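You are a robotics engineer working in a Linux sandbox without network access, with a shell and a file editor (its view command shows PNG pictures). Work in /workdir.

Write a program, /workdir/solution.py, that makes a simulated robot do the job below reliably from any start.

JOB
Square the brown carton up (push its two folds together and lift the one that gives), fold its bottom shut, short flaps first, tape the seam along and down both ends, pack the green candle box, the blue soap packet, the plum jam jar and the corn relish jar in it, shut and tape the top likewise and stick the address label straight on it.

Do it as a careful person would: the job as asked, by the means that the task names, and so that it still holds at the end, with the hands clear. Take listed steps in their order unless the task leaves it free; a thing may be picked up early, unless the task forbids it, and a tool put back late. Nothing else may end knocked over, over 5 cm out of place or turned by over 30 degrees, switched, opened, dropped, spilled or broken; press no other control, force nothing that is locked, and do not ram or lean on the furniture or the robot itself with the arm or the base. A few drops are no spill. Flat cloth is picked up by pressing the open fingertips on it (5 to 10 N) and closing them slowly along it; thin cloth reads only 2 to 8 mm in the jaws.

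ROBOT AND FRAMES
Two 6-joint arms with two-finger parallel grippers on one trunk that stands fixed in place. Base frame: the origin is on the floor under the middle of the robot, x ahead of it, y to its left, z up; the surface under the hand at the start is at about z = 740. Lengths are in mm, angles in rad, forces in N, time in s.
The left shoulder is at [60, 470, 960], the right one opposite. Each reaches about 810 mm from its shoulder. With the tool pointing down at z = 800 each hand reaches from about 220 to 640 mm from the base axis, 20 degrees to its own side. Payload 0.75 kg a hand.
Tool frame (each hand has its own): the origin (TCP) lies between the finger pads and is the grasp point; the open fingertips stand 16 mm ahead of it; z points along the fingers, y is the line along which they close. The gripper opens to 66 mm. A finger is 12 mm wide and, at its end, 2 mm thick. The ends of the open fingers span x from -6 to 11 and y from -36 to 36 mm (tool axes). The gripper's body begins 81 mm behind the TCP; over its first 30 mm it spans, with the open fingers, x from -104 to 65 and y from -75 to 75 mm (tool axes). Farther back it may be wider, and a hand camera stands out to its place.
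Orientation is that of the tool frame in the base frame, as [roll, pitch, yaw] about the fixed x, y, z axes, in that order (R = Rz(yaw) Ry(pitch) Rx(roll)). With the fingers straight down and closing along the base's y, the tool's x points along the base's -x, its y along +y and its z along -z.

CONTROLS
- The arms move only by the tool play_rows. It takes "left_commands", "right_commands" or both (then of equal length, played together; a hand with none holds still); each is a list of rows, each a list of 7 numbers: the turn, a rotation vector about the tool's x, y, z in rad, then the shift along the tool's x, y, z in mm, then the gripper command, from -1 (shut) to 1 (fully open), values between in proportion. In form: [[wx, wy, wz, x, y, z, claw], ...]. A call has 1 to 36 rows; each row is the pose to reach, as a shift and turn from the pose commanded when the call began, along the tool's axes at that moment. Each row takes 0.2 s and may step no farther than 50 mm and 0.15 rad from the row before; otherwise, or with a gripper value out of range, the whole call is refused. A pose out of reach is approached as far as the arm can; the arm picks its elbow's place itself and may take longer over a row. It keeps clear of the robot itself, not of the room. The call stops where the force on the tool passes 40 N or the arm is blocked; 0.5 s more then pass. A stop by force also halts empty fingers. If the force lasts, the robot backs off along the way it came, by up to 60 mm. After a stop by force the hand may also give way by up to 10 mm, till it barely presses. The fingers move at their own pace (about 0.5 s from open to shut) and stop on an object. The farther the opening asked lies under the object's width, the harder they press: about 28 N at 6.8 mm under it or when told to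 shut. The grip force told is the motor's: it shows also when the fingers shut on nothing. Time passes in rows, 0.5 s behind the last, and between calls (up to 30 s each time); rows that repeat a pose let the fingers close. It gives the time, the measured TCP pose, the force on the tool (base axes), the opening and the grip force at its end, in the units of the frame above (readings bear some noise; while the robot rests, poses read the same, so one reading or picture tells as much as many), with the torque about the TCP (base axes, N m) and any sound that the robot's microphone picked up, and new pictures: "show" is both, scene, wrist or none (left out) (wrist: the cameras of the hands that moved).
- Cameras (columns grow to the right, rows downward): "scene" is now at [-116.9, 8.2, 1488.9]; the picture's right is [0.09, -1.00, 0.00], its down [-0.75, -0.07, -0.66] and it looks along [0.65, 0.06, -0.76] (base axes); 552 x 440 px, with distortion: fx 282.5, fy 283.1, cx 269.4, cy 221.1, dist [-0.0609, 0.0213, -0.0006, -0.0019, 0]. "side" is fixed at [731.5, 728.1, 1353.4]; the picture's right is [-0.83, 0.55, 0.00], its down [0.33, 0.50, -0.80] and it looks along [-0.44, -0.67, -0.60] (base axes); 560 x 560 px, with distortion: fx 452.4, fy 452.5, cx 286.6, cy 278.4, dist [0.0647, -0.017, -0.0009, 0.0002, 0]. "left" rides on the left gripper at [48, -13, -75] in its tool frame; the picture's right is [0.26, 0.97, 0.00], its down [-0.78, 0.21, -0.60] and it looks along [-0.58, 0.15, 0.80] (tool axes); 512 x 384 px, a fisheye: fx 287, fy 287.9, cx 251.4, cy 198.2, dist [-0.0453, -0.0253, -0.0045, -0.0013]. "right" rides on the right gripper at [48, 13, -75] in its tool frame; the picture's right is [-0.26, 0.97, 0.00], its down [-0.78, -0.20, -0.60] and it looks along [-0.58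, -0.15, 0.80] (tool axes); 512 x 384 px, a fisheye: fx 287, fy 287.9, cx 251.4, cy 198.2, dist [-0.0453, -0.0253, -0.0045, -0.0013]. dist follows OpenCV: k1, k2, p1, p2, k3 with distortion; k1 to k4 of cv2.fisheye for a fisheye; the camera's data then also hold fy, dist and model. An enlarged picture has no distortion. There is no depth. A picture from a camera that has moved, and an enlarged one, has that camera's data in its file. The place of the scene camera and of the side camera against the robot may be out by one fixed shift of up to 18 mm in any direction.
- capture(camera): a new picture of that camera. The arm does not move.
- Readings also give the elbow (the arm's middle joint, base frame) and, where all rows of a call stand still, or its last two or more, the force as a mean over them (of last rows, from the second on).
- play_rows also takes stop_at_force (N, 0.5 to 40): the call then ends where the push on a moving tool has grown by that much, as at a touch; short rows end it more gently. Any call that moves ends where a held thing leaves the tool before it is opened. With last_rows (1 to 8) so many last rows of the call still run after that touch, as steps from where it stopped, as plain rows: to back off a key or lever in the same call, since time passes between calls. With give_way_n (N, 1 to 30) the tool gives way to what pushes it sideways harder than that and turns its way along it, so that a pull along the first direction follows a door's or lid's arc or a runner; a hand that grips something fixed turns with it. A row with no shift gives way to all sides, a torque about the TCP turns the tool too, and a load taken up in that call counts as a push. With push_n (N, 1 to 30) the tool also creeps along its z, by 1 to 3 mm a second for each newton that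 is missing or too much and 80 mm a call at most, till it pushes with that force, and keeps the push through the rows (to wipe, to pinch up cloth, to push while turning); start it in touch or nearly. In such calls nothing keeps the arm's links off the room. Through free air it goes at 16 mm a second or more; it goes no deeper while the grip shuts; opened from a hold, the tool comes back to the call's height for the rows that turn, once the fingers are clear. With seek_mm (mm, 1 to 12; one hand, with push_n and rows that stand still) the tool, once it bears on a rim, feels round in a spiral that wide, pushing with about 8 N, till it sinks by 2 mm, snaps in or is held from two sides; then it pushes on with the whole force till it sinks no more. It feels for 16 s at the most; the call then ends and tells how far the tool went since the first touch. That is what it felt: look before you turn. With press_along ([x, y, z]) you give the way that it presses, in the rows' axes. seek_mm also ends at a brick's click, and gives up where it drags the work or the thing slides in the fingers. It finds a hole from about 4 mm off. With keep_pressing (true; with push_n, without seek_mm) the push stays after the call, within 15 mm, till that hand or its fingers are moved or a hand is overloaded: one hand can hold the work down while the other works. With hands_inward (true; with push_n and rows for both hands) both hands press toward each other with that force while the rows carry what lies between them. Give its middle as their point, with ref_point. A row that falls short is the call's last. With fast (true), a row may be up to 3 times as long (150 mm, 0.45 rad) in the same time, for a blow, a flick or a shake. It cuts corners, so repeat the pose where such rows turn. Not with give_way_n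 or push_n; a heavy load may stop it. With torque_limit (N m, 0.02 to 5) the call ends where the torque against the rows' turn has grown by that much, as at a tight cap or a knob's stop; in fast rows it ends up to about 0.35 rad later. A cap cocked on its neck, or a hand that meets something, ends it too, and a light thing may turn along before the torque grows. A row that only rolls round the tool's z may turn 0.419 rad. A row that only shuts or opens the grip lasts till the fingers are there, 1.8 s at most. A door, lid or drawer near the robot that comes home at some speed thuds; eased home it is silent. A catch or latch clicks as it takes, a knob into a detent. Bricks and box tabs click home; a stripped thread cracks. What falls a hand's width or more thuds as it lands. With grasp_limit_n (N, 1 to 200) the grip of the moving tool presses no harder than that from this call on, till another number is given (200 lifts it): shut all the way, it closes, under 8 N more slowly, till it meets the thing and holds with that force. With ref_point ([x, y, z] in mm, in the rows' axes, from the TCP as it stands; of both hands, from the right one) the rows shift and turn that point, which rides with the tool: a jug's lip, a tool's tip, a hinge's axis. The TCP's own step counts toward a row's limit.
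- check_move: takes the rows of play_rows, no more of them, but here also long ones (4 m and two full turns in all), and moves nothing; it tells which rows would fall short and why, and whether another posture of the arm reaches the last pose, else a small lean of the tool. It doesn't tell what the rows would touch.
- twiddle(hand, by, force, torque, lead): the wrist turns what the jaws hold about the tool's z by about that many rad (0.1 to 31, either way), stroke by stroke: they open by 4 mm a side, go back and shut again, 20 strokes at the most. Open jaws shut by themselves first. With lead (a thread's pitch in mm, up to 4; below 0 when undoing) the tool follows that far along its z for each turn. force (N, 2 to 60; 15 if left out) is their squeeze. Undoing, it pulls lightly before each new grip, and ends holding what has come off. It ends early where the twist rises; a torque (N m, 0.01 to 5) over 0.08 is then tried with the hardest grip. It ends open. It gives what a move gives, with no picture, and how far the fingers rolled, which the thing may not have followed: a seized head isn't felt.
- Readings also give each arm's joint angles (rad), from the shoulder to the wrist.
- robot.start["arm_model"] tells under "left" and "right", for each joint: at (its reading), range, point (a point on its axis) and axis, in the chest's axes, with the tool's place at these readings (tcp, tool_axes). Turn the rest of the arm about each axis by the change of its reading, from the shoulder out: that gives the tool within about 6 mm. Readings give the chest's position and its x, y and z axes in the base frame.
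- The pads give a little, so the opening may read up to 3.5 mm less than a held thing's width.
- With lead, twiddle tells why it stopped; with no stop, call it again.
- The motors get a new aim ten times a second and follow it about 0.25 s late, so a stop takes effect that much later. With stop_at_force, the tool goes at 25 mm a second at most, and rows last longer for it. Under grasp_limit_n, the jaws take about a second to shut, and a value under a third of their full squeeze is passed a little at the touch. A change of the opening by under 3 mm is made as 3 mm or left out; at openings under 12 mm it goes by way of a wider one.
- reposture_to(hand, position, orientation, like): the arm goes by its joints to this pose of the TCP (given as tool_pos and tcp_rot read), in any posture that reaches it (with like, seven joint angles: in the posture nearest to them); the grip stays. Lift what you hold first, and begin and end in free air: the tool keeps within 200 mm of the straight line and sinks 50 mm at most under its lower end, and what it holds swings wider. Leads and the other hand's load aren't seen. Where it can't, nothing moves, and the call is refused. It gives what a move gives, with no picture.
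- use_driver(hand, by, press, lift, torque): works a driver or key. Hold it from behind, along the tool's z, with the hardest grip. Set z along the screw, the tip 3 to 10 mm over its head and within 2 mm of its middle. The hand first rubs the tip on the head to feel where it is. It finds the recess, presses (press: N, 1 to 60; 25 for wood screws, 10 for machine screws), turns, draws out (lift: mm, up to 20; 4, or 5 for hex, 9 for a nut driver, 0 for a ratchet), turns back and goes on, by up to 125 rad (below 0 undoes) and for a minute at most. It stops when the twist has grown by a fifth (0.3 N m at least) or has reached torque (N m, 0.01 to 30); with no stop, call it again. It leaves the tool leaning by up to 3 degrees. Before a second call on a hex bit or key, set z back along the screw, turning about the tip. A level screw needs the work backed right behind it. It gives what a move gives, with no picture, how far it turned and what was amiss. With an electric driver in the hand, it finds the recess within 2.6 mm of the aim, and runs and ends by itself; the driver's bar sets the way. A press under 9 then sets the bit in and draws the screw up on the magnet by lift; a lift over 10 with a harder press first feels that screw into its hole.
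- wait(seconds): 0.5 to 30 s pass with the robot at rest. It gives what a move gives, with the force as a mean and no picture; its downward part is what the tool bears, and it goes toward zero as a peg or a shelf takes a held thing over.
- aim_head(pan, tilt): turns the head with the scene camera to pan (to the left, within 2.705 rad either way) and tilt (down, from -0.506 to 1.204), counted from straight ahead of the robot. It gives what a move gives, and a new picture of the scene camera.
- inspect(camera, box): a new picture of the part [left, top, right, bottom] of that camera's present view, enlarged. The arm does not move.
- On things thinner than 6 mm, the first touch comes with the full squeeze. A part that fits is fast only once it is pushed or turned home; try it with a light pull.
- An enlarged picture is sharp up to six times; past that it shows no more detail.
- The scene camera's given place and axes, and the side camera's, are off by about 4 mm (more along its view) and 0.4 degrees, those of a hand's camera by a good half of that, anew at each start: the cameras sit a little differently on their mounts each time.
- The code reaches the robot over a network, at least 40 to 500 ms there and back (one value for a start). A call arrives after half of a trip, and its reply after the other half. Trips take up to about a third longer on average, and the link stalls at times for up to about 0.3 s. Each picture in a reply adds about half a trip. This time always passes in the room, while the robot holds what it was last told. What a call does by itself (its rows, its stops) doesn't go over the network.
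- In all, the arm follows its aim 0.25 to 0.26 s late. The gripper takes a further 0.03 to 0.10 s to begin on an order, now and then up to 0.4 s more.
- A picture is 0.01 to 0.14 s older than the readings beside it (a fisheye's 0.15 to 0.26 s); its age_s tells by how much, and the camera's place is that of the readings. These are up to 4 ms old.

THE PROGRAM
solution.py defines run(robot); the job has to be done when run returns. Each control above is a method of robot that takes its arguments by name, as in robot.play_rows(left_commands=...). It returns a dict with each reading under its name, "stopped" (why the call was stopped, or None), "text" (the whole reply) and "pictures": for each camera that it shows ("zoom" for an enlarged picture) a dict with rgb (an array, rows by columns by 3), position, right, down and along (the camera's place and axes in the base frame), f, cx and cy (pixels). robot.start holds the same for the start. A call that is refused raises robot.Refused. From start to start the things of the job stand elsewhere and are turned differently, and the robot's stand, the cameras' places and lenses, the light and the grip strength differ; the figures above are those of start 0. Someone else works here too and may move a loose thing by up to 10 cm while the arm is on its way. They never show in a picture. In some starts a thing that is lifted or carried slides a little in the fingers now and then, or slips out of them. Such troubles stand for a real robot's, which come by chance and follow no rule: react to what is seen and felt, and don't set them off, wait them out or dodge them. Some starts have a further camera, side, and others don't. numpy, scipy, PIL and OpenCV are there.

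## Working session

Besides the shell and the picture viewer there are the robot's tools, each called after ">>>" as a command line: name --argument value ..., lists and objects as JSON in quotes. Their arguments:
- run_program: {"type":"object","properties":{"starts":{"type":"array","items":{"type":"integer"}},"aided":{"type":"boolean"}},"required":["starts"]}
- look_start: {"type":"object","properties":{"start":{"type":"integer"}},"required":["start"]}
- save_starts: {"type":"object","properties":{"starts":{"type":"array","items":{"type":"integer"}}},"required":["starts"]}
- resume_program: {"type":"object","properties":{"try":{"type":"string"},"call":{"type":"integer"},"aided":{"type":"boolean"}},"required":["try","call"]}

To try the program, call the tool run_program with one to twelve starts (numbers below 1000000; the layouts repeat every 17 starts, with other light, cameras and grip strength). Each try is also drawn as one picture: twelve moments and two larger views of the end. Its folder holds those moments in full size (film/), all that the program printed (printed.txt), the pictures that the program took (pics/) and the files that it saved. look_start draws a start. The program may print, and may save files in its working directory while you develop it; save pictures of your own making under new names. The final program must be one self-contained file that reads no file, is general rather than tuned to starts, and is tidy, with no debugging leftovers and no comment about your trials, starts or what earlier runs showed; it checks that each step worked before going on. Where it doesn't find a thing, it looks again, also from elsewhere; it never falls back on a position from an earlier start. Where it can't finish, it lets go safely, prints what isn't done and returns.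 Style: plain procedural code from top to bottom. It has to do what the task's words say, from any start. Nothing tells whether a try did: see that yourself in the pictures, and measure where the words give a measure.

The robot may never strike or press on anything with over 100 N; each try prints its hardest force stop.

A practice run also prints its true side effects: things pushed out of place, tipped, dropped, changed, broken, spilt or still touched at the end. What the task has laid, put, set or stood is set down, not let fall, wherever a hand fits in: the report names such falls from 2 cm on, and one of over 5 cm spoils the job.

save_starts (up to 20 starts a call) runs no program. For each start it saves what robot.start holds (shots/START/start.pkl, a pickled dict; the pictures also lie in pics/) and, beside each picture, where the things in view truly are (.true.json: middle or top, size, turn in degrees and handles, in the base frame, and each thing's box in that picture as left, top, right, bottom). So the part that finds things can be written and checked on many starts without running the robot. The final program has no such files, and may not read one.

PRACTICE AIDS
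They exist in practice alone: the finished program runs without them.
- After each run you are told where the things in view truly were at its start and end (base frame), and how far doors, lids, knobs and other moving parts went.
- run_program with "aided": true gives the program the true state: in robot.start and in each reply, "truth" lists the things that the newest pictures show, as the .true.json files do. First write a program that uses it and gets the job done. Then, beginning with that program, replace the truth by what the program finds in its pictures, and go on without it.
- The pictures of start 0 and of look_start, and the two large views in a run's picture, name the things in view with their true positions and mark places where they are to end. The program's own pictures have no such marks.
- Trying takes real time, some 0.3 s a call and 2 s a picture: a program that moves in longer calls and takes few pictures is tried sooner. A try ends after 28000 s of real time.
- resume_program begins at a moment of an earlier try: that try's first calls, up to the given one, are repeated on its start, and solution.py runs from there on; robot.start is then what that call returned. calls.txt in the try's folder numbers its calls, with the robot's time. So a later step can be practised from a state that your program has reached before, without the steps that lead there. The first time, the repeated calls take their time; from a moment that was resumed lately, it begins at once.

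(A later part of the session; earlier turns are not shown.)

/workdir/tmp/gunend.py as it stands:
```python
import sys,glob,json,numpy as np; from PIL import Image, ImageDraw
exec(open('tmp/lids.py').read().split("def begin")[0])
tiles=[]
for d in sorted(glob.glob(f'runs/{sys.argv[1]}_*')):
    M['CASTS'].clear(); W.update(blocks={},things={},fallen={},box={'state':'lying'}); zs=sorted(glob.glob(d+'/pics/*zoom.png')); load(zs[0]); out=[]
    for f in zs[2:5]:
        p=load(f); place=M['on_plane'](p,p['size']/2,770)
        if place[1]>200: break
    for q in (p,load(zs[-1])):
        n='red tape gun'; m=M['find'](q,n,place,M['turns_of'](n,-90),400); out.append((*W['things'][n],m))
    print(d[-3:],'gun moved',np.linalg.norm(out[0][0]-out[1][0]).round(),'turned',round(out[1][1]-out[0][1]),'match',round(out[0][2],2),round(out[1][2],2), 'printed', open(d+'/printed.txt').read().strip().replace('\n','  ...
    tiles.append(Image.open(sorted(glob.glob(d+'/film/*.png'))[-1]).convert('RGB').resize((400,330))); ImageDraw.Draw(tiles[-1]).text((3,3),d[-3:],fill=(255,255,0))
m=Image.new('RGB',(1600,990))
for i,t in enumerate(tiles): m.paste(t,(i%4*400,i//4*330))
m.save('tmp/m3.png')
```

>>> run_program --starts '[302,303,289,291,293,295,297,299,318,319,320,322]'

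```text
start 302: the program ran to its end; ended at 1076 s after 590 calls; force stops 0; side effects: none; picture: runs/152_start302/film.png
truly, at the start (base frame, mm): green candle box middle [461.0, 463.0, 760.0], turned -77.0 degrees; brown carton inside top [425.0, 98.0, 828.0], turned -109.0 degrees; blue soap packet middle [373.0, 302.0, 755.0], turned 78.0 degrees; plum jam jar middle [478.0, 327.0, 773.0], turned 92.0 degrees; corn relish jar middle [337.0, 486.0, 773.0], turned 129.0 degrees; address label middle [430.0, -314.0, 815.0], turned -68.0 degrees; brown carton back bottom flap middle [324.0, -47.0, 752.0], turned to 0.0 degrees (shut 90.0, open 0.0); brown carton back wall middle [413.0, -77.0, 752.0], turned to 178.0 degrees (shut 90.0, open 0.0); brown carton back top flap middle [502.0, -108.0, 752.0], turned to 0.0 degrees (shut 90.0, open 0.0); brown carton front bottom flap middle [379.0, 114.0, 742.0], turned to 0.0 degrees (shut 90.0, open 0.0); brown carton left bottom flap middle [394.0, 146.0, 749.0], turned to 0.0 degrees (shut 90.0, open 0.0); brown carton left wall middle [479.0, 117.0, 749.0], turned to 2.0 degrees (shut 90.0, open 0.0); brown carton front top flap middle [556.0, 53.0, 742.0], turned to 0.0 degrees (shut 90.0, open 0.0); brown carton left top flap middle [564.0, 87.0, 749.0], turned to 0.0 degrees (shut 90.0, open 0.0); label feeder middle [454.0, -304.0, 777.0], turned -68.0 degrees; red tape gun middle [603.0, 406.0, 769.0], turned -88.0 degrees
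truly, at the end (base frame, mm): brown carton middle [347.0, 77.0, 792.0], turned 45.0 degrees; green candle box middle [468.0, 2.0, 767.0], turned 47.0 degrees; brown carton inside top [408.0, 15.0, 748.0], turned 45.0 degrees; blue soap packet middle [472.0, 0.0, 802.0], turned -134.0 degrees; plum jam jar middle [441.0, 79.0, 781.0], turned 79.0 degrees; corn relish jar middle [395.0, 34.0, 777.0], turned 115.0 degrees; address label middle [446.0, -9.0, 845.0], turned -45.0 degrees; label feeder middle [454.0, -304.0, 777.0], turned -68.0 degrees
truly, parts that move: brown carton back bottom flap turns from 90 (shut) to 0 (open) degrees: 0 at the start, -13.6 to 90.3 on the way, 90 at the end; brown carton back wall turns from 90 (shut) to 0 (open) degrees: 178 at the start, 45 to 178 on the way, 90.5 at the end; brown carton back top flap turns from 90 (shut) to 0 (open) degrees: 0 at the start, -79.4 to 90.3 on the way, 90.3 at the end; brown carton front bottom flap turns from 90 (shut) to 0 (open) degrees: 0 at the start, -1.2 to 90.4 on the way, 90 at the end; brown carton left bottom flap turns from 90 (shut) to 0 (open) degrees: 0 at the start, 0 to 170.4 on the way, 89.7 at the end; brown carton left wall turns from 90 (shut) to 0 (open) degrees: 2 at the start, 2 to 135 on the way, 89.5 at the end; brown carton front top flap turns from 90 (shut) to 0 (open) degrees: 0 at the start, -83.9 to 90.3 on the way, 90.1 at the end; brown carton left top flap turns from 90 (shut) to 0 (open) degrees: 0 at the start, 0 to 163.2 on the way, 91.9 at the end
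The carton is packed, taped and labelled.

start 303: the program ran to its end; ended at 1165 s after 599 calls; force stops 0; side effects: none; picture: runs/152_start303/film.png
truly, at the start (base frame, mm): brown carton middle [348.0, -29.0, 742.0], turned -78.0 degrees; green candle box middle [390.0, 375.0, 760.0], turned 84.0 degrees; brown carton inside top [305.0, -39.0, 828.0], turned -78.0 degrees; blue soap packet middle [288.0, 239.0, 755.0], turned 179.0 degrees; plum jam jar middle [315.0, 392.0, 773.0], turned -75.0 degrees; corn relish jar middle [335.0, 171.0, 773.0], turned -80.0 degrees; address label middle [536.0, -420.0, 815.0], turned -112.0 degrees; brown carton left wall middle [341.0, 5.0, 749.0], turned to 2.0 degrees (shut 90.0, open 0.0); brown carton front bottom flap middle [257.0, -50.0, 742.0], turned to 0.0 degrees (shut 90.0, open 0.0); brown carton left bottom flap middle [253.0, -15.0, 749.0], turned to 0.0 degrees (shut 90.0, open 0.0); brown carton back wall middle [385.0, -195.0, 752.0], turned to 178.0 degrees (shut 90.0, open 0.0); brown carton front top flap middle [440.0, -9.0, 742.0], turned to 0.0 degrees (shut 90.0, open 0.0); brown carton left top flap middle [428.0, 24.0, 749.0], turned to 0.0 degrees (shut 90.0, open 0.0); brown carton back bottom flap middle [293.0, -216.0, 752.0], turned to 0.0 degrees (shut 90.0, open 0.0); brown carton back top flap middle [476.0, -175.0, 752.0], turned to 0.0 degrees (shut 90.0, open 0.0); brown carton right wall middle [393.0, -230.0, 745.0], turned to 2.0 degrees (shut 90.0, open 0.0)
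truly, at the end (base frame, mm): brown carton middle [313.0, 77.0, 792.0], turned 43.0 degrees; green candle box middle [437.0, 2.0, 767.0], turned 42.0 degrees; brown carton inside top [372.0, 13.0, 748.0], turned 43.0 degrees; blue soap packet middle [444.0, -6.0, 802.0], turned 42.0 degrees; plum jam jar middle [412.0, 72.0, 781.0], turned -93.0 degrees; corn relish jar middle [358.0, 24.0, 777.0], turned -37.0 degrees; address label middle [405.0, -14.0, 845.0], turned -48.0 degrees; label feeder middle [561.0, -430.0, 777.0], turned -112.0 degrees
truly, parts that move: brown carton left wall turns from 90 (shut) to 0 (open) degrees: 2 at the start, 2 to 135 on the way, 88.7 at the end; brown carton front bottom flap turns from 90 (shut) to 0 (open) degrees: 0 at the start, -1.8 to 90.6 on the way, 90 at the end; brown carton left bottom flap turns from 90 (shut) to 0 (open) degrees: 0 at the start, 0 to 172 on the way, 89.7 at the end; brown carton back wall turns from 90 (shut) to 0 (open) degrees: 178 at the start, 45 to 178 on the way, 91.3 at the end; brown carton front top flap turns from 90 (shut) to 0 (open) degrees: 0 at the start, -84.3 to 90.3 on the way, 90.1 at the end; brown carton left top flap turns from 90 (shut) to 0 (open) degrees: 0 at the start, 0 to 160.2 on the way, 91.3 at the end; brown carton back bottom flap turns from 90 (shut) to 0 (open) degrees: 0 at the start, -11.9 to 90.5 on the way, 90 at the end; brown carton back top flap turns from 90 (shut) to 0 (open) degrees: 0 at the start, -81.4 to 90.3 on the way, 90.2 at the end
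The carton is packed, taped and labelled.

start 289: the program ran to its end; ended at 1110 s after 627 calls; force stops 0; side effects: none; picture: runs/152_start289/film.png
truly, at the start (base frame, mm): brown carton middle [330.0, 102.0, 742.0], turned -85.0 degrees; green candle box middle [404.0, 404.0, 760.0], turned -83.0 degrees; brown carton inside top [286.0, 98.0, 828.0], turned -85.0 degrees; blue soap packet middle [418.0, 279.0, 755.0], turned 7.0 degrees; plum jam jar middle [293.0, 464.0, 773.0], turned -162.0 degrees; corn relish jar middle [319.0, 370.0, 773.0], turned -106.0 degrees; address label middle [419.0, -360.0, 815.0], turned -74.0 degrees; brown carton back bottom flap middle [252.0, -75.0, 752.0], turned to 0.0 degrees (shut 90.0, open 0.0); brown carton back wall middle [345.0, -67.0, 752.0], turned to 178.0 degrees (shut 90.0, open 0.0); brown carton front bottom flap middle [237.0, 94.0, 742.0], turned to 0.0 degrees (shut 90.0, open 0.0); brown carton left bottom flap middle [237.0, 129.0, 749.0], turned to 0.0 degrees (shut 90.0, open 0.0); brown carton left wall middle [327.0, 137.0, 749.0], turned to 2.0 degrees (shut 90.0, open 0.0); brown carton back top flap middle [439.0, -58.0, 752.0], turned to 0.0 degrees (shut 90.0, open 0.0); brown carton front top flap middle [423.0, 111.0, 742.0], turned to 0.0 degrees (shut 90.0, open 0.0); brown carton left top flap middle [416.0, 146.0, 749.0], turned to 0.0 degrees (shut 90.0, open 0.0); label feeder middle [444.0, -353.0, 777.0], turned -74.0 degrees
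truly, at the end (base frame, mm): brown carton middle [309.0, 76.0, 792.0], turned 45.0 degrees; green candle box middle [423.0, -2.0, 767.0], turned 48.0 degrees; brown carton inside top [370.0, 15.0, 748.0], turned 45.0 degrees; blue soap packet middle [428.0, -6.0, 802.0], turned 45.0 degrees; plum jam jar middle [400.0, 77.0, 781.0], turned 152.0 degrees; corn relish jar middle [351.0, 29.0, 777.0], turned -122.0 degrees; address label middle [405.0, -13.0, 845.0], turned -43.0 degrees; label feeder middle [444.0, -353.0, 777.0], turned -74.0 degrees
truly, parts that move: brown carton back bottom flap turns from 90 (shut) to 0 (open) degrees: 0 at the start, -14.1 to 90.3 on the way, 90 at the end; brown carton back wall turns from 90 (shut) to 0 (open) degrees: 178 at the start, 45 to 178 on the way, 89.6 at the end; brown carton front bottom flap turns from 90 (shut) to 0 (open) degrees: 0 at the start, -1.1 to 90.4 on the way, 90 at the end; brown carton left bottom flap turns from 90 (shut) to 0 (open) degrees: 0 at the start, 0 to 169.3 on the way, 89.7 at the end; brown carton left wall turns from 90 (shut) to 0 (open) degrees: 2 at the start, 2 to 135 on the way, 90.4 at the end; brown carton back top flap turns from 90 (shut) to 0 (open) degrees: 0 at the start, -84.7 to 90.3 on the way, 90.2 at the end; brown carton front top flap turns from 90 (shut) to 0 (open) degrees: 0 at the start, -85.2 to 90.3 on the way, 90.1 at the end; brown carton left top flap turns from 90 (shut) to 0 (open) degrees: 0 at the start, 0 to 161.7 on the way, 93.2 at the end
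The carton is packed, taped and labelled.

start 291: the program ran to its end; ended at 1170 s after 648 calls; force stops 0; side effects: none; picture: runs/152_start291/film.png
truly, at the start (base frame, mm): brown carton middle [426.0, 11.0, 742.0], turned -86.0 degrees; green candle box middle [463.0, 357.0, 760.0], turned -48.0 degrees; brown carton inside top [382.0, 7.0, 828.0], turned -86.0 degrees; blue soap packet middle [468.0, 209.0, 755.0], turned 14.0 degrees; plum jam jar middle [332.0, 316.0, 773.0], turned -75.0 degrees; corn relish jar middle [377.0, 233.0, 773.0], turned -95.0 degrees; address label middle [472.0, -403.0, 815.0], turned -129.0 degrees; brown carton back bottom flap middle [345.0, -166.0, 752.0], turned to 0.0 degrees (shut 90.0, open 0.0); brown carton back wall middle [439.0, -159.0, 752.0], turned to 178.0 degrees (shut 90.0, open 0.0); brown carton front bottom flap middle [332.0, 4.0, 742.0], turned to 0.0 degrees (shut 90.0, open 0.0); brown carton left bottom flap middle [334.0, 39.0, 749.0], turned to 0.0 degrees (shut 90.0, open 0.0); brown carton left wall middle [423.0, 46.0, 749.0], turned to 2.0 degrees (shut 90.0, open 0.0); brown carton back top flap middle [532.0, -152.0, 752.0], turned to 0.0 degrees (shut 90.0, open 0.0); brown carton front top flap middle [520.0, 17.0, 742.0], turned to 0.0 degrees (shut 90.0, open 0.0); brown carton left top flap middle [513.0, 52.0, 749.0], turned to 0.0 degrees (shut 90.0, open 0.0); red tape gun middle [609.0, 350.0, 769.0], turned -82.0 degrees
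truly, at the end (base frame, mm): brown carton middle [344.0, 77.0, 792.0], turned 42.0 degrees; green candle box middle [463.0, -5.0, 767.0], turned 42.0 degrees; brown carton inside top [402.0, 12.0, 748.0], turned 42.0 degrees; blue soap packet middle [469.0, -8.0, 802.0], turned -139.0 degrees; plum jam jar middle [442.0, 76.0, 781.0], turned -93.0 degrees; corn relish jar middle [384.0, 24.0, 777.0], turned -82.0 degrees; address label middle [442.0, -14.0, 845.0], turned -47.0 degrees; label feeder middle [493.0, -419.0, 777.0], turned -129.0 degrees
truly, parts that move: brown carton back bottom flap turns from 90 (shut) to 0 (open) degrees: 0 at the start, -12.7 to 90.3 on the way, 90 at the end; brown carton back wall turns from 90 (shut) to 0 (open) degrees: 178 at the start, 45 to 178 on the way, 91.3 at the end; brown carton front bottom flap turns from 90 (shut) to 0 (open) degrees: 0 at the start, -0.4 to 90.6 on the way, 90 at the end; brown carton left bottom flap turns from 90 (shut) to 0 (open) degrees: 0 at the start, 0 to 172 on the way, 89.7 at the end; brown carton left wall turns from 90 (shut) to 0 (open) degrees: 2 at the start, 2 to 135 on the way, 88.7 at the end; brown carton back top flap turns from 90 (shut) to 0 (open) degrees: 0 at the start, -76.5 to 90.3 on the way, 90.2 at the end; brown carton front top flap turns from 90 (shut) to 0 (open) degrees: 0 at the start, -84.4 to 90.4 on the way, 90 at the end; brown carton left top flap turns from 90 (shut) to 0 (open) degrees: 0 at the start, 0 to 163.8 on the way, 92.5 at the end
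The carton is packed, taped and labelled.

start 293: the program ran to its end; ended at 1094 s after 569 calls; force stops 0; side effects: none; picture: runs/152_start293/film.png
truly, at the start (base frame, mm): brown carton middle [339.0, 39.0, 742.0], turned -77.0 degrees; green candle box middle [309.0, 364.0, 760.0], turned -99.0 degrees; brown carton inside top [296.0, 29.0, 828.0], turned -77.0 degrees; blue soap packet middle [314.0, 245.0, 755.0], turned 4.0 degrees; plum jam jar middle [228.0, 348.0, 773.0], turned 45.0 degrees; corn relish jar middle [223.0, 235.0, 773.0], turned -61.0 degrees; address label middle [408.0, -361.0, 815.0], turned -88.0 degrees; brown carton back wall middle [378.0, -127.0, 752.0], turned to 178.0 degrees (shut 90.0, open 0.0); brown carton back bottom flap middle [286.0, -148.0, 752.0], turned to 0.0 degrees (shut 90.0, open 0.0); brown carton back top flap middle [469.0, -105.0, 752.0], turned to 0.0 degrees (shut 90.0, open 0.0); brown carton left wall middle [331.0, 73.0, 749.0], turned to 2.0 degrees (shut 90.0, open 0.0); brown carton right wall middle [386.0, -161.0, 745.0], turned to 2.0 degrees (shut 90.0, open 0.0); red tape gun middle [451.0, 422.0, 769.0], turned -97.0 degrees; brown carton front bottom flap middle [248.0, 17.0, 742.0], turned to 0.0 degrees (shut 90.0, open 0.0); brown carton front top flap middle [431.0, 60.0, 742.0], turned to 0.0 degrees (shut 90.0, open 0.0); brown carton left bottom flap middle [244.0, 53.0, 749.0], turned to 0.0 degrees (shut 90.0, open 0.0)
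truly, at the end (base frame, mm): brown carton middle [330.0, 71.0, 792.0], turned 46.0 degrees; green candle box middle [455.0, -1.0, 767.0], turned 47.0 degrees; brown carton inside top [392.0, 11.0, 748.0], turned 46.0 degrees; blue soap packet middle [457.0, -11.0, 802.0], turned 45.0 degrees; plum jam jar middle [429.0, 75.0, 781.0], turned -89.0 degrees; corn relish jar middle [376.0, 16.0, 777.0], turned -15.0 degrees; address label middle [428.0, -16.0, 845.0], turned -44.0 degrees; red tape gun middle [445.0, 421.0, 769.0], turned -97.0 degrees; label feeder middle [434.0, -360.0, 777.0], turned -88.0 degrees
truly, parts that move: brown carton back wall turns from 90 (shut) to 0 (open) degrees: 178 at the start, 45 to 178 on the way, 90.6 at the end; brown carton back bottom flap turns from 90 (shut) to 0 (open) degrees: 0 at the start, -12 to 90.5 on the way, 90 at the end; brown carton back top flap turns from 90 (shut) to 0 (open) degrees: 0 at the start, -80.7 to 90.3 on the way, 90.2 at the end; brown carton left wall turns from 90 (shut) to 0 (open) degrees: 2 at the start, 2 to 135 on the way, 89.4 at the end; brown carton right wall turns from 90 (shut) to 0 (open) degrees: 2 at the start, 2 to 135 on the way, 89.4 at the end; brown carton front bottom flap turns from 90 (shut) to 0 (open) degrees: 0 at the start, -1.2 to 90.6 on the way, 90 at the end; brown carton front top flap turns from 90 (shut) to 0 (open) degrees: 0 at the start, -86.7 to 90.4 on the way, 90.1 at the end; brown carton left bottom flap turns from 90 (shut) to 0 (open) degrees: 0 at the start, 0 to 172 on the way, 89.7 at the end
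The carton is packed, taped and labelled.

start 295: the program ran to its end; ended at 1285 s after 630 calls; force stops 0; side effects: none; picture: runs/152_start295/film.png
truly, at the start (base frame, mm): brown carton middle [306.0, -20.0, 742.0], turned -93.0 degrees; green candle box middle [287.0, 407.0, 760.0], turned 162.0 degrees; brown carton inside top [262.0, -18.0, 828.0], turned -93.0 degrees; blue soap packet middle [327.0, 176.0, 755.0], turned 84.0 degrees; plum jam jar middle [253.0, 296.0, 773.0], turned 9.0 degrees; corn relish jar middle [242.0, 206.0, 773.0], turned -81.0 degrees; address label middle [434.0, -411.0, 815.0], turned -126.0 degrees; brown carton front top flap middle [400.0, -24.0, 742.0], turned to 0.0 degrees (shut 90.0, open 0.0); brown carton left top flap middle [398.0, 11.0, 749.0], turned to 0.0 degrees (shut 90.0, open 0.0); brown carton left wall middle [308.0, 15.0, 749.0], turned to 2.0 degrees (shut 90.0, open 0.0); brown carton back top flap middle [392.0, -194.0, 752.0], turned to 0.0 degrees (shut 90.0, open 0.0); brown carton back wall middle [298.0, -189.0, 752.0], turned to 178.0 degrees (shut 90.0, open 0.0); brown carton left bottom flap middle [218.0, 20.0, 749.0], turned to 0.0 degrees (shut 90.0, open 0.0); brown carton front bottom flap middle [213.0, -15.0, 742.0], turned to 0.0 degrees (shut 90.0, open 0.0); brown carton back bottom flap middle [204.0, -185.0, 752.0], turned to 0.0 degrees (shut 90.0, open 0.0); red tape gun middle [498.0, 318.0, 769.0], turned -81.0 degrees
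truly, at the end (base frame, mm): brown carton middle [333.0, 78.0, 792.0], turned 43.0 degrees; green candle box middle [455.0, 5.0, 767.0], turned 45.0 degrees; brown carton inside top [391.0, 14.0, 748.0], turned 43.0 degrees; blue soap packet middle [460.0, 2.0, 802.0], turned -135.0 degrees; plum jam jar middle [427.0, 78.0, 781.0], turned -99.0 degrees; corn relish jar middle [376.0, 32.0, 777.0], turned -68.0 degrees; address label middle [418.0, -18.0, 845.0], turned -47.0 degrees; label feeder middle [455.0, -426.0, 777.0], turned -126.0 degrees
truly, parts that move: brown carton front top flap turns from 90 (shut) to 0 (open) degrees: 0 at the start, -84.1 to 90.3 on the way, 90.1 at the end; brown carton left top flap turns from 90 (shut) to 0 (open) degrees: 0 at the start, 0 to 162.2 on the way, 92.2 at the end; brown carton left wall turns from 90 (shut) to 0 (open) degrees: 2 at the start, 2 to 135 on the way, 90.4 at the end; brown carton back top flap turns from 90 (shut) to 0 (open) degrees: 0 at the start, -75 to 90.3 on the way, 90.2 at the end; brown carton back wall turns from 90 (shut) to 0 (open) degrees: 178 at the start, 45 to 178 on the way, 89.6 at the end; brown carton left bottom flap turns from 90 (shut) to 0 (open) degrees: 0 at the start, 0 to 171.7 on the way, 89.7 at the end; brown carton front bottom flap turns from 90 (shut) to 0 (open) degrees: 0 at the start, -1.3 to 90.5 on the way, 90 at the end; brown carton back bottom flap turns from 90 (shut) to 0 (open) degrees: 0 at the start, -14.2 to 90.4 on the way, 90 at the end
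The carton is packed, taped and labelled.

start 297: the program ran to its end; ended at 1097 s after 609 calls; force stops 0; side effects: none; picture: runs/152_start297/film.png
truly, at the start (base frame, mm): brown carton middle [447.0, -31.0, 742.0], turned -68.0 degrees; green candle box middle [499.0, 329.0, 760.0], turned -92.0 degrees; brown carton inside top [405.0, -47.0, 828.0], turned -68.0 degrees; blue soap packet middle [513.0, 203.0, 755.0], turned 61.0 degrees; plum jam jar middle [382.0, 314.0, 773.0], turned -113.0 degrees; corn relish jar middle [398.0, 206.0, 773.0], turned -77.0 degrees; address label middle [656.0, -368.0, 815.0], turned -80.0 degrees; brown carton left bottom flap middle [350.0, -31.0, 749.0], turned to 0.0 degrees (shut 90.0, open 0.0); brown carton front bottom flap middle [359.0, -65.0, 742.0], turned to 0.0 degrees (shut 90.0, open 0.0); brown carton left wall middle [434.0, 2.0, 749.0], turned to 2.0 degrees (shut 90.0, open 0.0); brown carton back bottom flap middle [422.0, -223.0, 752.0], turned to 0.0 degrees (shut 90.0, open 0.0); brown carton left top flap middle [517.0, 35.0, 749.0], turned to 0.0 degrees (shut 90.0, open 0.0); brown carton right bottom flap middle [439.0, -254.0, 745.0], turned to -0.0 degrees (shut 90.0, open 0.0); brown carton front top flap middle [534.0, 4.0, 742.0], turned to 0.0 degrees (shut 90.0, open 0.0); brown carton back wall middle [509.0, -188.0, 752.0], turned to 178.0 degrees (shut 90.0, open 0.0); brown carton right wall middle [522.0, -221.0, 745.0], turned to 2.0 degrees (shut 90.0, open 0.0)
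truly, at the end (base frame, mm): brown carton middle [341.0, 69.0, 792.0], turned 41.0 degrees; green candle box middle [461.0, -9.0, 767.0], turned -139.0 degrees; brown carton inside top [398.0, 3.0, 748.0], turned 41.0 degrees; blue soap packet middle [465.0, -17.0, 802.0], turned -139.0 degrees; plum jam jar middle [439.0, 65.0, 781.0], turned -131.0 degrees; corn relish jar middle [383.0, 20.0, 777.0], turned -66.0 degrees; address label middle [428.0, -26.0, 845.0], turned -49.0 degrees
truly, parts that move: brown carton left bottom flap turns from 90 (shut) to 0 (open) degrees: 0 at the start, 0 to 172 on the way, 90.8 at the end; brown carton front bottom flap turns from 90 (shut) to 0 (open) degrees: 0 at the start, -0.6 to 90.5 on the way, 90 at the end; brown carton left wall turns from 90 (shut) to 0 (open) degrees: 2 at the start, 2 to 135 on the way, 88 at the end; brown carton back bottom flap turns from 90 (shut) to 0 (open) degrees: 0 at the start, -16.4 to 90.4 on the way, 90 at the end; brown carton left top flap turns from 90 (shut) to 0 (open) degrees: 0 at the start, 0 to 163.7 on the way, 92.9 at the end; brown carton right bottom flap turns from 90 (shut) to 0 (open) degrees: -0 at the start, -0 to 172 on the way, 89.7 at the end; brown carton front top flap turns from 90 (shut) to 0 (open) degrees: 0 at the start, -83.5 to 90.4 on the way, 90.1 at the end; brown carton back wall turns from 90 (shut) to 0 (open) degrees: 178 at the start, 45 to 178 on the way, 92 at the end
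The carton is packed, taped and labelled.

start 299: the program ran to its end; ended at 1328 s after 615 calls; force stops 0; side effects: none; picture: runs/152_start299/film.png
truly, at the start (base frame, mm): brown carton middle [458.0, -57.0, 742.0], turned -93.0 degrees; green candle box middle [422.0, 253.0, 760.0], turned -20.0 degrees; brown carton inside top [413.0, -55.0, 828.0], turned -93.0 degrees; blue soap packet middle [459.0, 398.0, 755.0], turned 127.0 degrees; plum jam jar middle [347.0, 357.0, 773.0], turned 126.0 degrees; corn relish jar middle [340.0, 148.0, 773.0], turned -83.0 degrees; address label middle [463.0, -422.0, 815.0], turned -121.0 degrees; brown carton front bottom flap middle [364.0, -53.0, 742.0], turned to 0.0 degrees (shut 90.0, open 0.0); brown carton left bottom flap middle [369.0, -18.0, 749.0], turned to 0.0 degrees (shut 90.0, open 0.0); brown carton back bottom flap middle [356.0, -222.0, 752.0], turned to 0.0 degrees (shut 90.0, open 0.0); brown carton left wall middle [459.0, -22.0, 749.0], turned to 2.0 degrees (shut 90.0, open 0.0); brown carton back wall middle [450.0, -226.0, 752.0], turned to 178.0 degrees (shut 90.0, open 0.0); brown carton right bottom flap middle [359.0, -258.0, 745.0], turned to -0.0 degrees (shut 90.0, open 0.0); brown carton right wall middle [449.0, -262.0, 745.0], turned to 2.0 degrees (shut 90.0, open 0.0); brown carton front top flap middle [551.0, -61.0, 742.0], turned to 0.0 degrees (shut 90.0, open 0.0); brown carton left top flap middle [549.0, -25.0, 749.0], turned to 0.0 degrees (shut 90.0, open 0.0)
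truly, at the end (base frame, mm): brown carton middle [345.0, 73.0, 792.0], turned 46.0 degrees; green candle box middle [473.0, 3.0, 767.0], turned -134.0 degrees; brown carton inside top [407.0, 13.0, 748.0], turned 46.0 degrees; blue soap packet middle [483.0, 3.0, 802.0], turned 47.0 degrees; plum jam jar middle [441.0, 77.0, 781.0], turned 82.0 degrees; corn relish jar middle [392.0, 28.0, 777.0], turned -98.0 degrees; address label middle [440.0, -11.0, 845.0], turned -44.0 degrees; label feeder middle [485.0, -435.0, 777.0], turned -121.0 degrees
truly, parts that move: brown carton front bottom flap turns from 90 (shut) to 0 (open) degrees: 0 at the start, -0.6 to 90.6 on the way, 90 at the end; brown carton left bottom flap turns from 90 (shut) to 0 (open) degrees: 0 at the start, 0 to 171.4 on the way, 89.7 at the end; brown carton back bottom flap turns from 90 (shut) to 0 (open) degrees: 0 at the start, -12.7 to 90.4 on the way, 90 at the end; brown carton left wall turns from 90 (shut) to 0 (open) degrees: 2 at the start, 2 to 135 on the way, 88.2 at the end; brown carton back wall turns from 90 (shut) to 0 (open) degrees: 178 at the start, 45 to 178 on the way, 91.7 at the end; brown carton right bottom flap turns from 90 (shut) to 0 (open) degrees: -0 at the start, -0 to 172 on the way, 89.7 at the end; brown carton right wall turns from 90 (shut) to 0 (open) degrees: 2 at the start, 2 to 135 on the way, 88.2 at the end; brown carton front top flap turns from 90 (shut) to 0 (open) degrees: 0 at the start, -84.3 to 90.4 on the way, 90.1 at the end
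The carton is packed, taped and labelled.

start 318: the program ran to its end; ended at 1199 s after 594 calls; force stops 0; side effects: none; picture: runs/152_start318/film.png
truly, at the start (base frame, mm): brown carton middle [393.0, 115.0, 742.0], turned -89.0 degrees; green candle box middle [403.0, 466.0, 760.0], turned 85.0 degrees; brown carton inside top [349.0, 114.0, 828.0], turned -89.0 degrees; blue soap packet middle [370.0, 341.0, 755.0], turned 16.0 degrees; plum jam jar middle [307.0, 489.0, 773.0], turned -89.0 degrees; corn relish jar middle [279.0, 276.0, 773.0], turned -155.0 degrees; address label middle [428.0, -322.0, 815.0], turned -59.0 degrees; brown carton back bottom flap middle [303.0, -57.0, 752.0], turned to 0.0 degrees (shut 90.0, open 0.0); brown carton right bottom flap middle [307.0, -92.0, 745.0], turned to -0.0 degrees (shut 90.0, open 0.0); brown carton front bottom flap middle [299.0, 113.0, 742.0], turned to 0.0 degrees (shut 90.0, open 0.0); brown carton back wall middle [397.0, -55.0, 752.0], turned to 178.0 degrees (shut 90.0, open 0.0); brown carton left bottom flap middle [303.0, 148.0, 749.0], turned to 0.0 degrees (shut 90.0, open 0.0); brown carton right wall middle [397.0, -90.0, 745.0], turned to 2.0 degrees (shut 90.0, open 0.0); brown carton left wall middle [393.0, 150.0, 749.0], turned to 2.0 degrees (shut 90.0, open 0.0); brown carton back top flap middle [490.0, -53.0, 752.0], turned to 0.0 degrees (shut 90.0, open 0.0); brown carton right top flap middle [487.0, -88.0, 745.0], turned to -0.0 degrees (shut 90.0, open 0.0)
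truly, at the end (base frame, mm): brown carton middle [318.0, 74.0, 792.0], turned 42.0 degrees; green candle box middle [439.0, -3.0, 767.0], turned -138.0 degrees; brown carton inside top [376.0, 9.0, 748.0], turned 42.0 degrees; blue soap packet middle [439.0, -12.0, 801.0], turned 44.0 degrees; plum jam jar middle [412.0, 71.0, 781.0], turned 132.0 degrees; corn relish jar middle [359.0, 25.0, 777.0], turned -112.0 degrees; address label middle [411.0, -23.0, 845.0], turned -45.0 degrees; label feeder middle [450.0, -308.0, 777.0], turned -59.0 degrees; red tape gun middle [540.0, 408.0, 769.0], turned -87.0 degrees
truly, parts that move: brown carton back bottom flap turns from 90 (shut) to 0 (open) degrees: 0 at the start, -12.6 to 90.2 on the way, 90 at the end; brown carton right bottom flap turns from 90 (shut) to 0 (open) degrees: -0 at the start, -0 to 172 on the way, 89.7 at the end; brown carton front bottom flap turns from 90 (shut) to 0 (open) degrees: 0 at the start, -0.5 to 90.5 on the way, 90 at the end; brown carton back wall turns from 90 (shut) to 0 (open) degrees: 178 at the start, 45 to 178 on the way, 92 at the end; brown carton left bottom flap turns from 90 (shut) to 0 (open) degrees: 0 at the start, 0 to 172 on the way, 89.7 at the end; brown carton right wall turns from 90 (shut) to 0 (open) degrees: 2 at the start, 2 to 135 on the way, 88 at the end; brown carton left wall turns from 90 (shut) to 0 (open) degrees: 2 at the start, 2 to 135 on the way, 88 at the end; brown carton back top flap turns from 90 (shut) to 0 (open) degrees: 0 at the start, -78.9 to 90.5 on the way, 90.2 at the end
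pack: stopped in row 5 (left hand): the held thing left the tool; the commanded pose is now the measured one
The carton is packed, taped and labelled.

start 319: the program ran to its end; ended at 1052 s after 556 calls; force stops 0; side effects: none; picture: runs/152_start319/film.png
truly, at the start (base frame, mm): brown carton middle [468.0, 83.0, 742.0], turned -109.0 degrees; green candle box middle [461.0, 463.0, 760.0], turned -77.0 degrees; brown carton inside top [425.0, 98.0, 828.0], turned -109.0 degrees; blue soap packet middle [373.0, 302.0, 755.0], turned 78.0 degrees; plum jam jar middle [478.0, 327.0, 773.0], turned 92.0 degrees; corn relish jar middle [337.0, 486.0, 773.0], turned 129.0 degrees; address label middle [430.0, -314.0, 815.0], turned -68.0 degrees; brown carton back bottom flap middle [324.0, -47.0, 752.0], turned to 0.0 degrees (shut 90.0, open 0.0); brown carton back wall middle [413.0, -77.0, 752.0], turned to 178.0 degrees (shut 90.0, open 0.0); brown carton right bottom flap middle [316.0, -82.0, 745.0], turned to -0.0 degrees (shut 90.0, open 0.0); brown carton back top flap middle [502.0, -108.0, 752.0], turned to 0.0 degrees (shut 90.0, open 0.0); brown carton front bottom flap middle [379.0, 114.0, 742.0], turned to 0.0 degrees (shut 90.0, open 0.0); brown carton left bottom flap middle [394.0, 146.0, 749.0], turned to 0.0 degrees (shut 90.0, open 0.0); brown carton left wall middle [479.0, 117.0, 749.0], turned to 2.0 degrees (shut 90.0, open 0.0); brown carton front top flap middle [556.0, 53.0, 742.0], turned to 0.0 degrees (shut 90.0, open 0.0); brown carton left top flap middle [564.0, 87.0, 749.0], turned to 0.0 degrees (shut 90.0, open 0.0)
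truly, at the end (base frame, mm): brown carton middle [327.0, 91.0, 792.0], turned 43.0 degrees; green candle box middle [453.0, 16.0, 767.0], turned 45.0 degrees; brown carton inside top [386.0, 28.0, 748.0], turned 43.0 degrees; blue soap packet middle [455.0, 15.0, 802.0], turned -135.0 degrees; plum jam jar middle [422.0, 92.0, 781.0], turned 76.0 degrees; corn relish jar middle [367.0, 49.0, 777.0], turned 139.0 degrees; address label middle [417.0, 2.0, 845.0], turned -45.0 degrees; label feeder middle [454.0, -304.0, 777.0], turned -68.0 degrees
truly, parts that move: brown carton back bottom flap turns from 90 (shut) to 0 (open) degrees: 0 at the start, -14.1 to 90.4 on the way, 90 at the end; brown carton back wall turns from 90 (shut) to 0 (open) degrees: 178 at the start, 45 to 178 on the way, 90.6 at the end; brown carton right bottom flap turns from 90 (shut) to 0 (open) degrees: -0 at the start, -0 to 171.3 on the way, 89.7 at the end; brown carton back top flap turns from 90 (shut) to 0 (open) degrees: 0 at the start, -77.2 to 90.3 on the way, 90.3 at the end; brown carton front bottom flap turns from 90 (shut) to 0 (open) degrees: 0 at the start, -0.8 to 90.4 on the way, 90 at the end; brown carton left bottom flap turns from 90 (shut) to 0 (open) degrees: 0 at the start, 0 to 171.4 on the way, 89.7 at the end; brown carton left wall turns from 90 (shut) to 0 (open) degrees: 2 at the start, 2 to 135 on the way, 89.4 at the end; brown carton front top flap turns from 90 (shut) to 0 (open) degrees: 0 at the start, -86.3 to 90.3 on the way, 90.1 at the end
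The carton is packed, taped and labelled.

start 320: the program ran to its end; ended at 1145 s after 631 calls; force stops 1, the hardest at 40 N; side effects: none; picture: runs/152_start320/film.png
truly, at the start (base frame, mm): brown carton middle [348.0, -29.0, 742.0], turned -78.0 degrees; green candle box middle [390.0, 375.0, 760.0], turned 84.0 degrees; brown carton inside top [305.0, -39.0, 828.0], turned -78.0 degrees; blue soap packet middle [288.0, 239.0, 755.0], turned 179.0 degrees; plum jam jar middle [315.0, 392.0, 773.0], turned -75.0 degrees; corn relish jar middle [335.0, 171.0, 773.0], turned -80.0 degrees; address label middle [536.0, -420.0, 815.0], turned -112.0 degrees; brown carton back wall middle [385.0, -195.0, 752.0], turned to 178.0 degrees (shut 90.0, open 0.0); brown carton back bottom flap middle [293.0, -216.0, 752.0], turned to 0.0 degrees (shut 90.0, open 0.0); brown carton front bottom flap middle [257.0, -50.0, 742.0], turned to 0.0 degrees (shut 90.0, open 0.0); brown carton left wall middle [341.0, 5.0, 749.0], turned to 2.0 degrees (shut 90.0, open 0.0); brown carton left bottom flap middle [253.0, -15.0, 749.0], turned to 0.0 degrees (shut 90.0, open 0.0); brown carton right wall middle [393.0, -230.0, 745.0], turned to 2.0 degrees (shut 90.0, open 0.0); brown carton right bottom flap middle [305.0, -249.0, 745.0], turned to -0.0 degrees (shut 90.0, open 0.0); brown carton back top flap middle [476.0, -175.0, 752.0], turned to 0.0 degrees (shut 90.0, open 0.0); brown carton front top flap middle [440.0, -9.0, 742.0], turned to 0.0 degrees (shut 90.0, open 0.0)
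truly, at the end (base frame, mm): brown carton middle [311.0, 79.0, 792.0], turned 44.0 degrees; green candle box middle [432.0, 3.0, 767.0], turned 43.0 degrees; brown carton inside top [371.0, 16.0, 748.0], turned 44.0 degrees; blue soap packet middle [430.0, -6.0, 802.0], turned 42.0 degrees; plum jam jar middle [408.0, 82.0, 781.0], turned -91.0 degrees; corn relish jar middle [353.0, 30.0, 777.0], turned -97.0 degrees; address label middle [405.0, -11.0, 845.0], turned -45.0 degrees; label feeder middle [561.0, -430.0, 777.0], turned -112.0 degrees
truly, parts that move: brown carton back wall turns from 90 (shut) to 0 (open) degrees: 178 at the start, 45 to 178 on the way, 89.8 at the end; brown carton back bottom flap turns from 90 (shut) to 0 (open) degrees: 0 at the start, -12.3 to 90.6 on the way, 90 at the end; brown carton front bottom flap turns from 90 (shut) to 0 (open) degrees: 0 at the start, -0.8 to 90.6 on the way, 90 at the end; brown carton left wall turns from 90 (shut) to 0 (open) degrees: 2 at the start, 2 to 135 on the way, 90.2 at the end; brown carton left bottom flap turns from 90 (shut) to 0 (open) degrees: 0 at the start, 0 to 172 on the way, 90.5 at the end; brown carton right wall turns from 90 (shut) to 0 (open) degrees: 2 at the start, 2 to 135 on the way, 90.2 at the end; brown carton right bottom flap turns from 90 (shut) to 0 (open) degrees: -0 at the start, -0 to 172 on the way, 89.7 at the end; brown carton back top flap turns from 90 (shut) to 0 (open) degrees: 0 at the start, -78 to 90.3 on the way, 90.2 at the end
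fold_bottom_short_flaps: stopped in row 6 (right hand): the force on the tool passed its limit at 40 N (the readings are from after the stop); the commanded pose is now the measured one
The carton is packed, taped and labelled.

start 322: the program ran to its end; ended at 1150 s after 594 calls; force stops 0; side effects: none; picture: runs/152_start322/film.png
truly, at the start (base frame, mm): brown carton middle [359.0, 124.0, 742.0], turned -88.0 degrees; green candle box middle [450.0, 439.0, 760.0], turned -88.0 degrees; brown carton inside top [315.0, 122.0, 828.0], turned -88.0 degrees; blue soap packet middle [396.0, 326.0, 755.0], turned 16.0 degrees; plum jam jar middle [299.0, 486.0, 773.0], turned -104.0 degrees; corn relish jar middle [288.0, 373.0, 773.0], turned 111.0 degrees; address label middle [448.0, -246.0, 815.0], turned -77.0 degrees; brown carton back bottom flap middle [272.0, -49.0, 752.0], turned to 0.0 degrees (shut 90.0, open 0.0); brown carton front bottom flap middle [266.0, 121.0, 742.0], turned to 0.0 degrees (shut 90.0, open 0.0); brown carton left bottom flap middle [268.0, 156.0, 749.0], turned to 0.0 degrees (shut 90.0, open 0.0); brown carton back wall middle [365.0, -46.0, 752.0], turned to 178.0 degrees (shut 90.0, open 0.0); brown carton left wall middle [358.0, 159.0, 749.0], turned to 2.0 degrees (shut 90.0, open 0.0); brown carton back top flap middle [459.0, -42.0, 752.0], turned to 0.0 degrees (shut 90.0, open 0.0); brown carton front top flap middle [453.0, 127.0, 742.0], turned to 0.0 degrees (shut 90.0, open 0.0); brown carton left top flap middle [448.0, 162.0, 749.0], turned to 0.0 degrees (shut 90.0, open 0.0); label feeder middle [474.0, -240.0, 777.0], turned -77.0 degrees
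truly, at the end (base frame, mm): brown carton middle [296.0, 92.0, 792.0], turned 38.0 degrees; green candle box middle [413.0, 4.0, 767.0], turned 38.0 degrees; brown carton inside top [349.0, 23.0, 748.0], turned 38.0 degrees; blue soap packet middle [416.0, -1.0, 802.0], turned 40.0 degrees; plum jam jar middle [388.0, 83.0, 781.0], turned -156.0 degrees; address label middle [371.0, -9.0, 845.0], turned -52.0 degrees; red tape gun middle [593.0, 493.0, 769.0], turned -95.0 degrees
truly, parts that move: brown carton back bottom flap turns from 90 (shut) to 0 (open) degrees: 0 at the start, -18.8 to 90.5 on the way, 90 at the end; brown carton front bottom flap turns from 90 (shut) to 0 (open) degrees: 0 at the start, -0.9 to 90.7 on the way, 90 at the end; brown carton left bottom flap turns from 90 (shut) to 0 (open) degrees: 0 at the start, 0 to 172 on the way, 91.9 at the end; brown carton back wall turns from 90 (shut) to 0 (open) degrees: 178 at the start, 45 to 178 on the way, 90.4 at the end; brown carton left wall turns from 90 (shut) to 0 (open) degrees: 2 at the start, 2 to 135 on the way, 89.6 at the end; brown carton back top flap turns from 90 (shut) to 0 (open) degrees: 0 at the start, -78 to 90.3 on the way, 90.3 at the end; brown carton front top flap turns from 90 (shut) to 0 (open) degrees: 0 at the start, -85.4 to 90.3 on the way, 90.1 at the end; brown carton left top flap turns from 90 (shut) to 0 (open) degrees: 0 at the start, -0.1 to 160.1 on the way, 91.3 at the end
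The carton is packed, taped and labelled.
```

```bash
cd /workdir; export OMP_NUM_THREADS=1; cmp solution.py final_152.py && cmp solution.py runs/152_start322/solution.py && echo same; python3 tmp/legs.py 152; cp tmp/m.png tmp/legs152.png; python3 tmp/ends.py 152; python3 tmp/gunend.py 152; ls -la tmp/m.png tmp/m2.png tmp/m3.png tmp/legs152.png
```

```text
same
runs/152_start289 ['376_left.png', '632_left.png']
runs/152_start291 ['372_left.png', '649_left.png']
runs/152_start293 ['316_left.png', '572_left.png']
runs/152_start295 ['362_left.png', '632_left.png']
runs/152_start297 ['336_left.png', '612_left.png']
runs/152_start299 ['364_left.png', '477_left.png', '616_left.png']
runs/152_start302 ['316_left.png', '590_left.png']
runs/152_start303 ['342_left.png', '601_left.png']
runs/152_start318 ['301_left.png', '593_left.png']
runs/152_start319 ['297_left.png', '555_left.png']
runs/152_start320 ['371_left.png', '493_left.png', '634_left.png']
runs/152_start322 ['307_left.png', '595_left.png']
289 gun moved 5.0 turned 1 match 0.74 0.75 printed The carton is packed, taped and labelled.
291 gun moved 14.0 turned 2 match 0.72 0.71 printed The carton is packed, taped and labelled.
293 gun moved 6.0 turned 0 match 0.75 0.75 printed The carton is packed, taped and labelled.
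295 gun moved 4.0 turned 2 match 0.72 0.7 printed The carton is packed, taped and labelled.
297 gun moved 18.0 turned 6 match 0.7 0.71 printed The carton is packed, taped and labelled.
299 gun moved 22.0 turned -5 match 0.73 0.73 printed The carton is packed, taped and labelled.
302 gun moved 3.0 turned 1 match 0.72 0.73 printed The carton is packed, taped and labelled.
303 gun moved 4.0 turned 0 match 0.75 0.74 printed The carton is packed, taped and labelled.
318 gun moved 13.0 turned 1 match 0.75 0.71 printed pack: stopped in row 5 (left hand): the held thing left the tool; the commanded pose is now the measured one |
319 gun moved 1.0 turned 2 match 0.73 0.74 printed The carton is packed, taped and labelled.
320 gun moved 10.0 turned -1 match 0.78 0.69 printed fold_bottom_short_flaps: stopped in row 6 (right hand): the force on the tool passed its limit at 40 N (the re
322 gun moved 8.0 turned -1 match 0.8 0.73 printed The carton is packed, taped and labelled.
-rw-r--r-- 1 agent agent  728440 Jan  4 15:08 tmp/legs152.png
-rw-r--r-- 1 agent agent 1913556 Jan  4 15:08 tmp/m.png
-rw-r--r-- 1 agent agent 2251158 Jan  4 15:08 tmp/m2.png
-rw-r--r-- 1 agent agent 1355080 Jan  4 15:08 tmp/m3.png
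```

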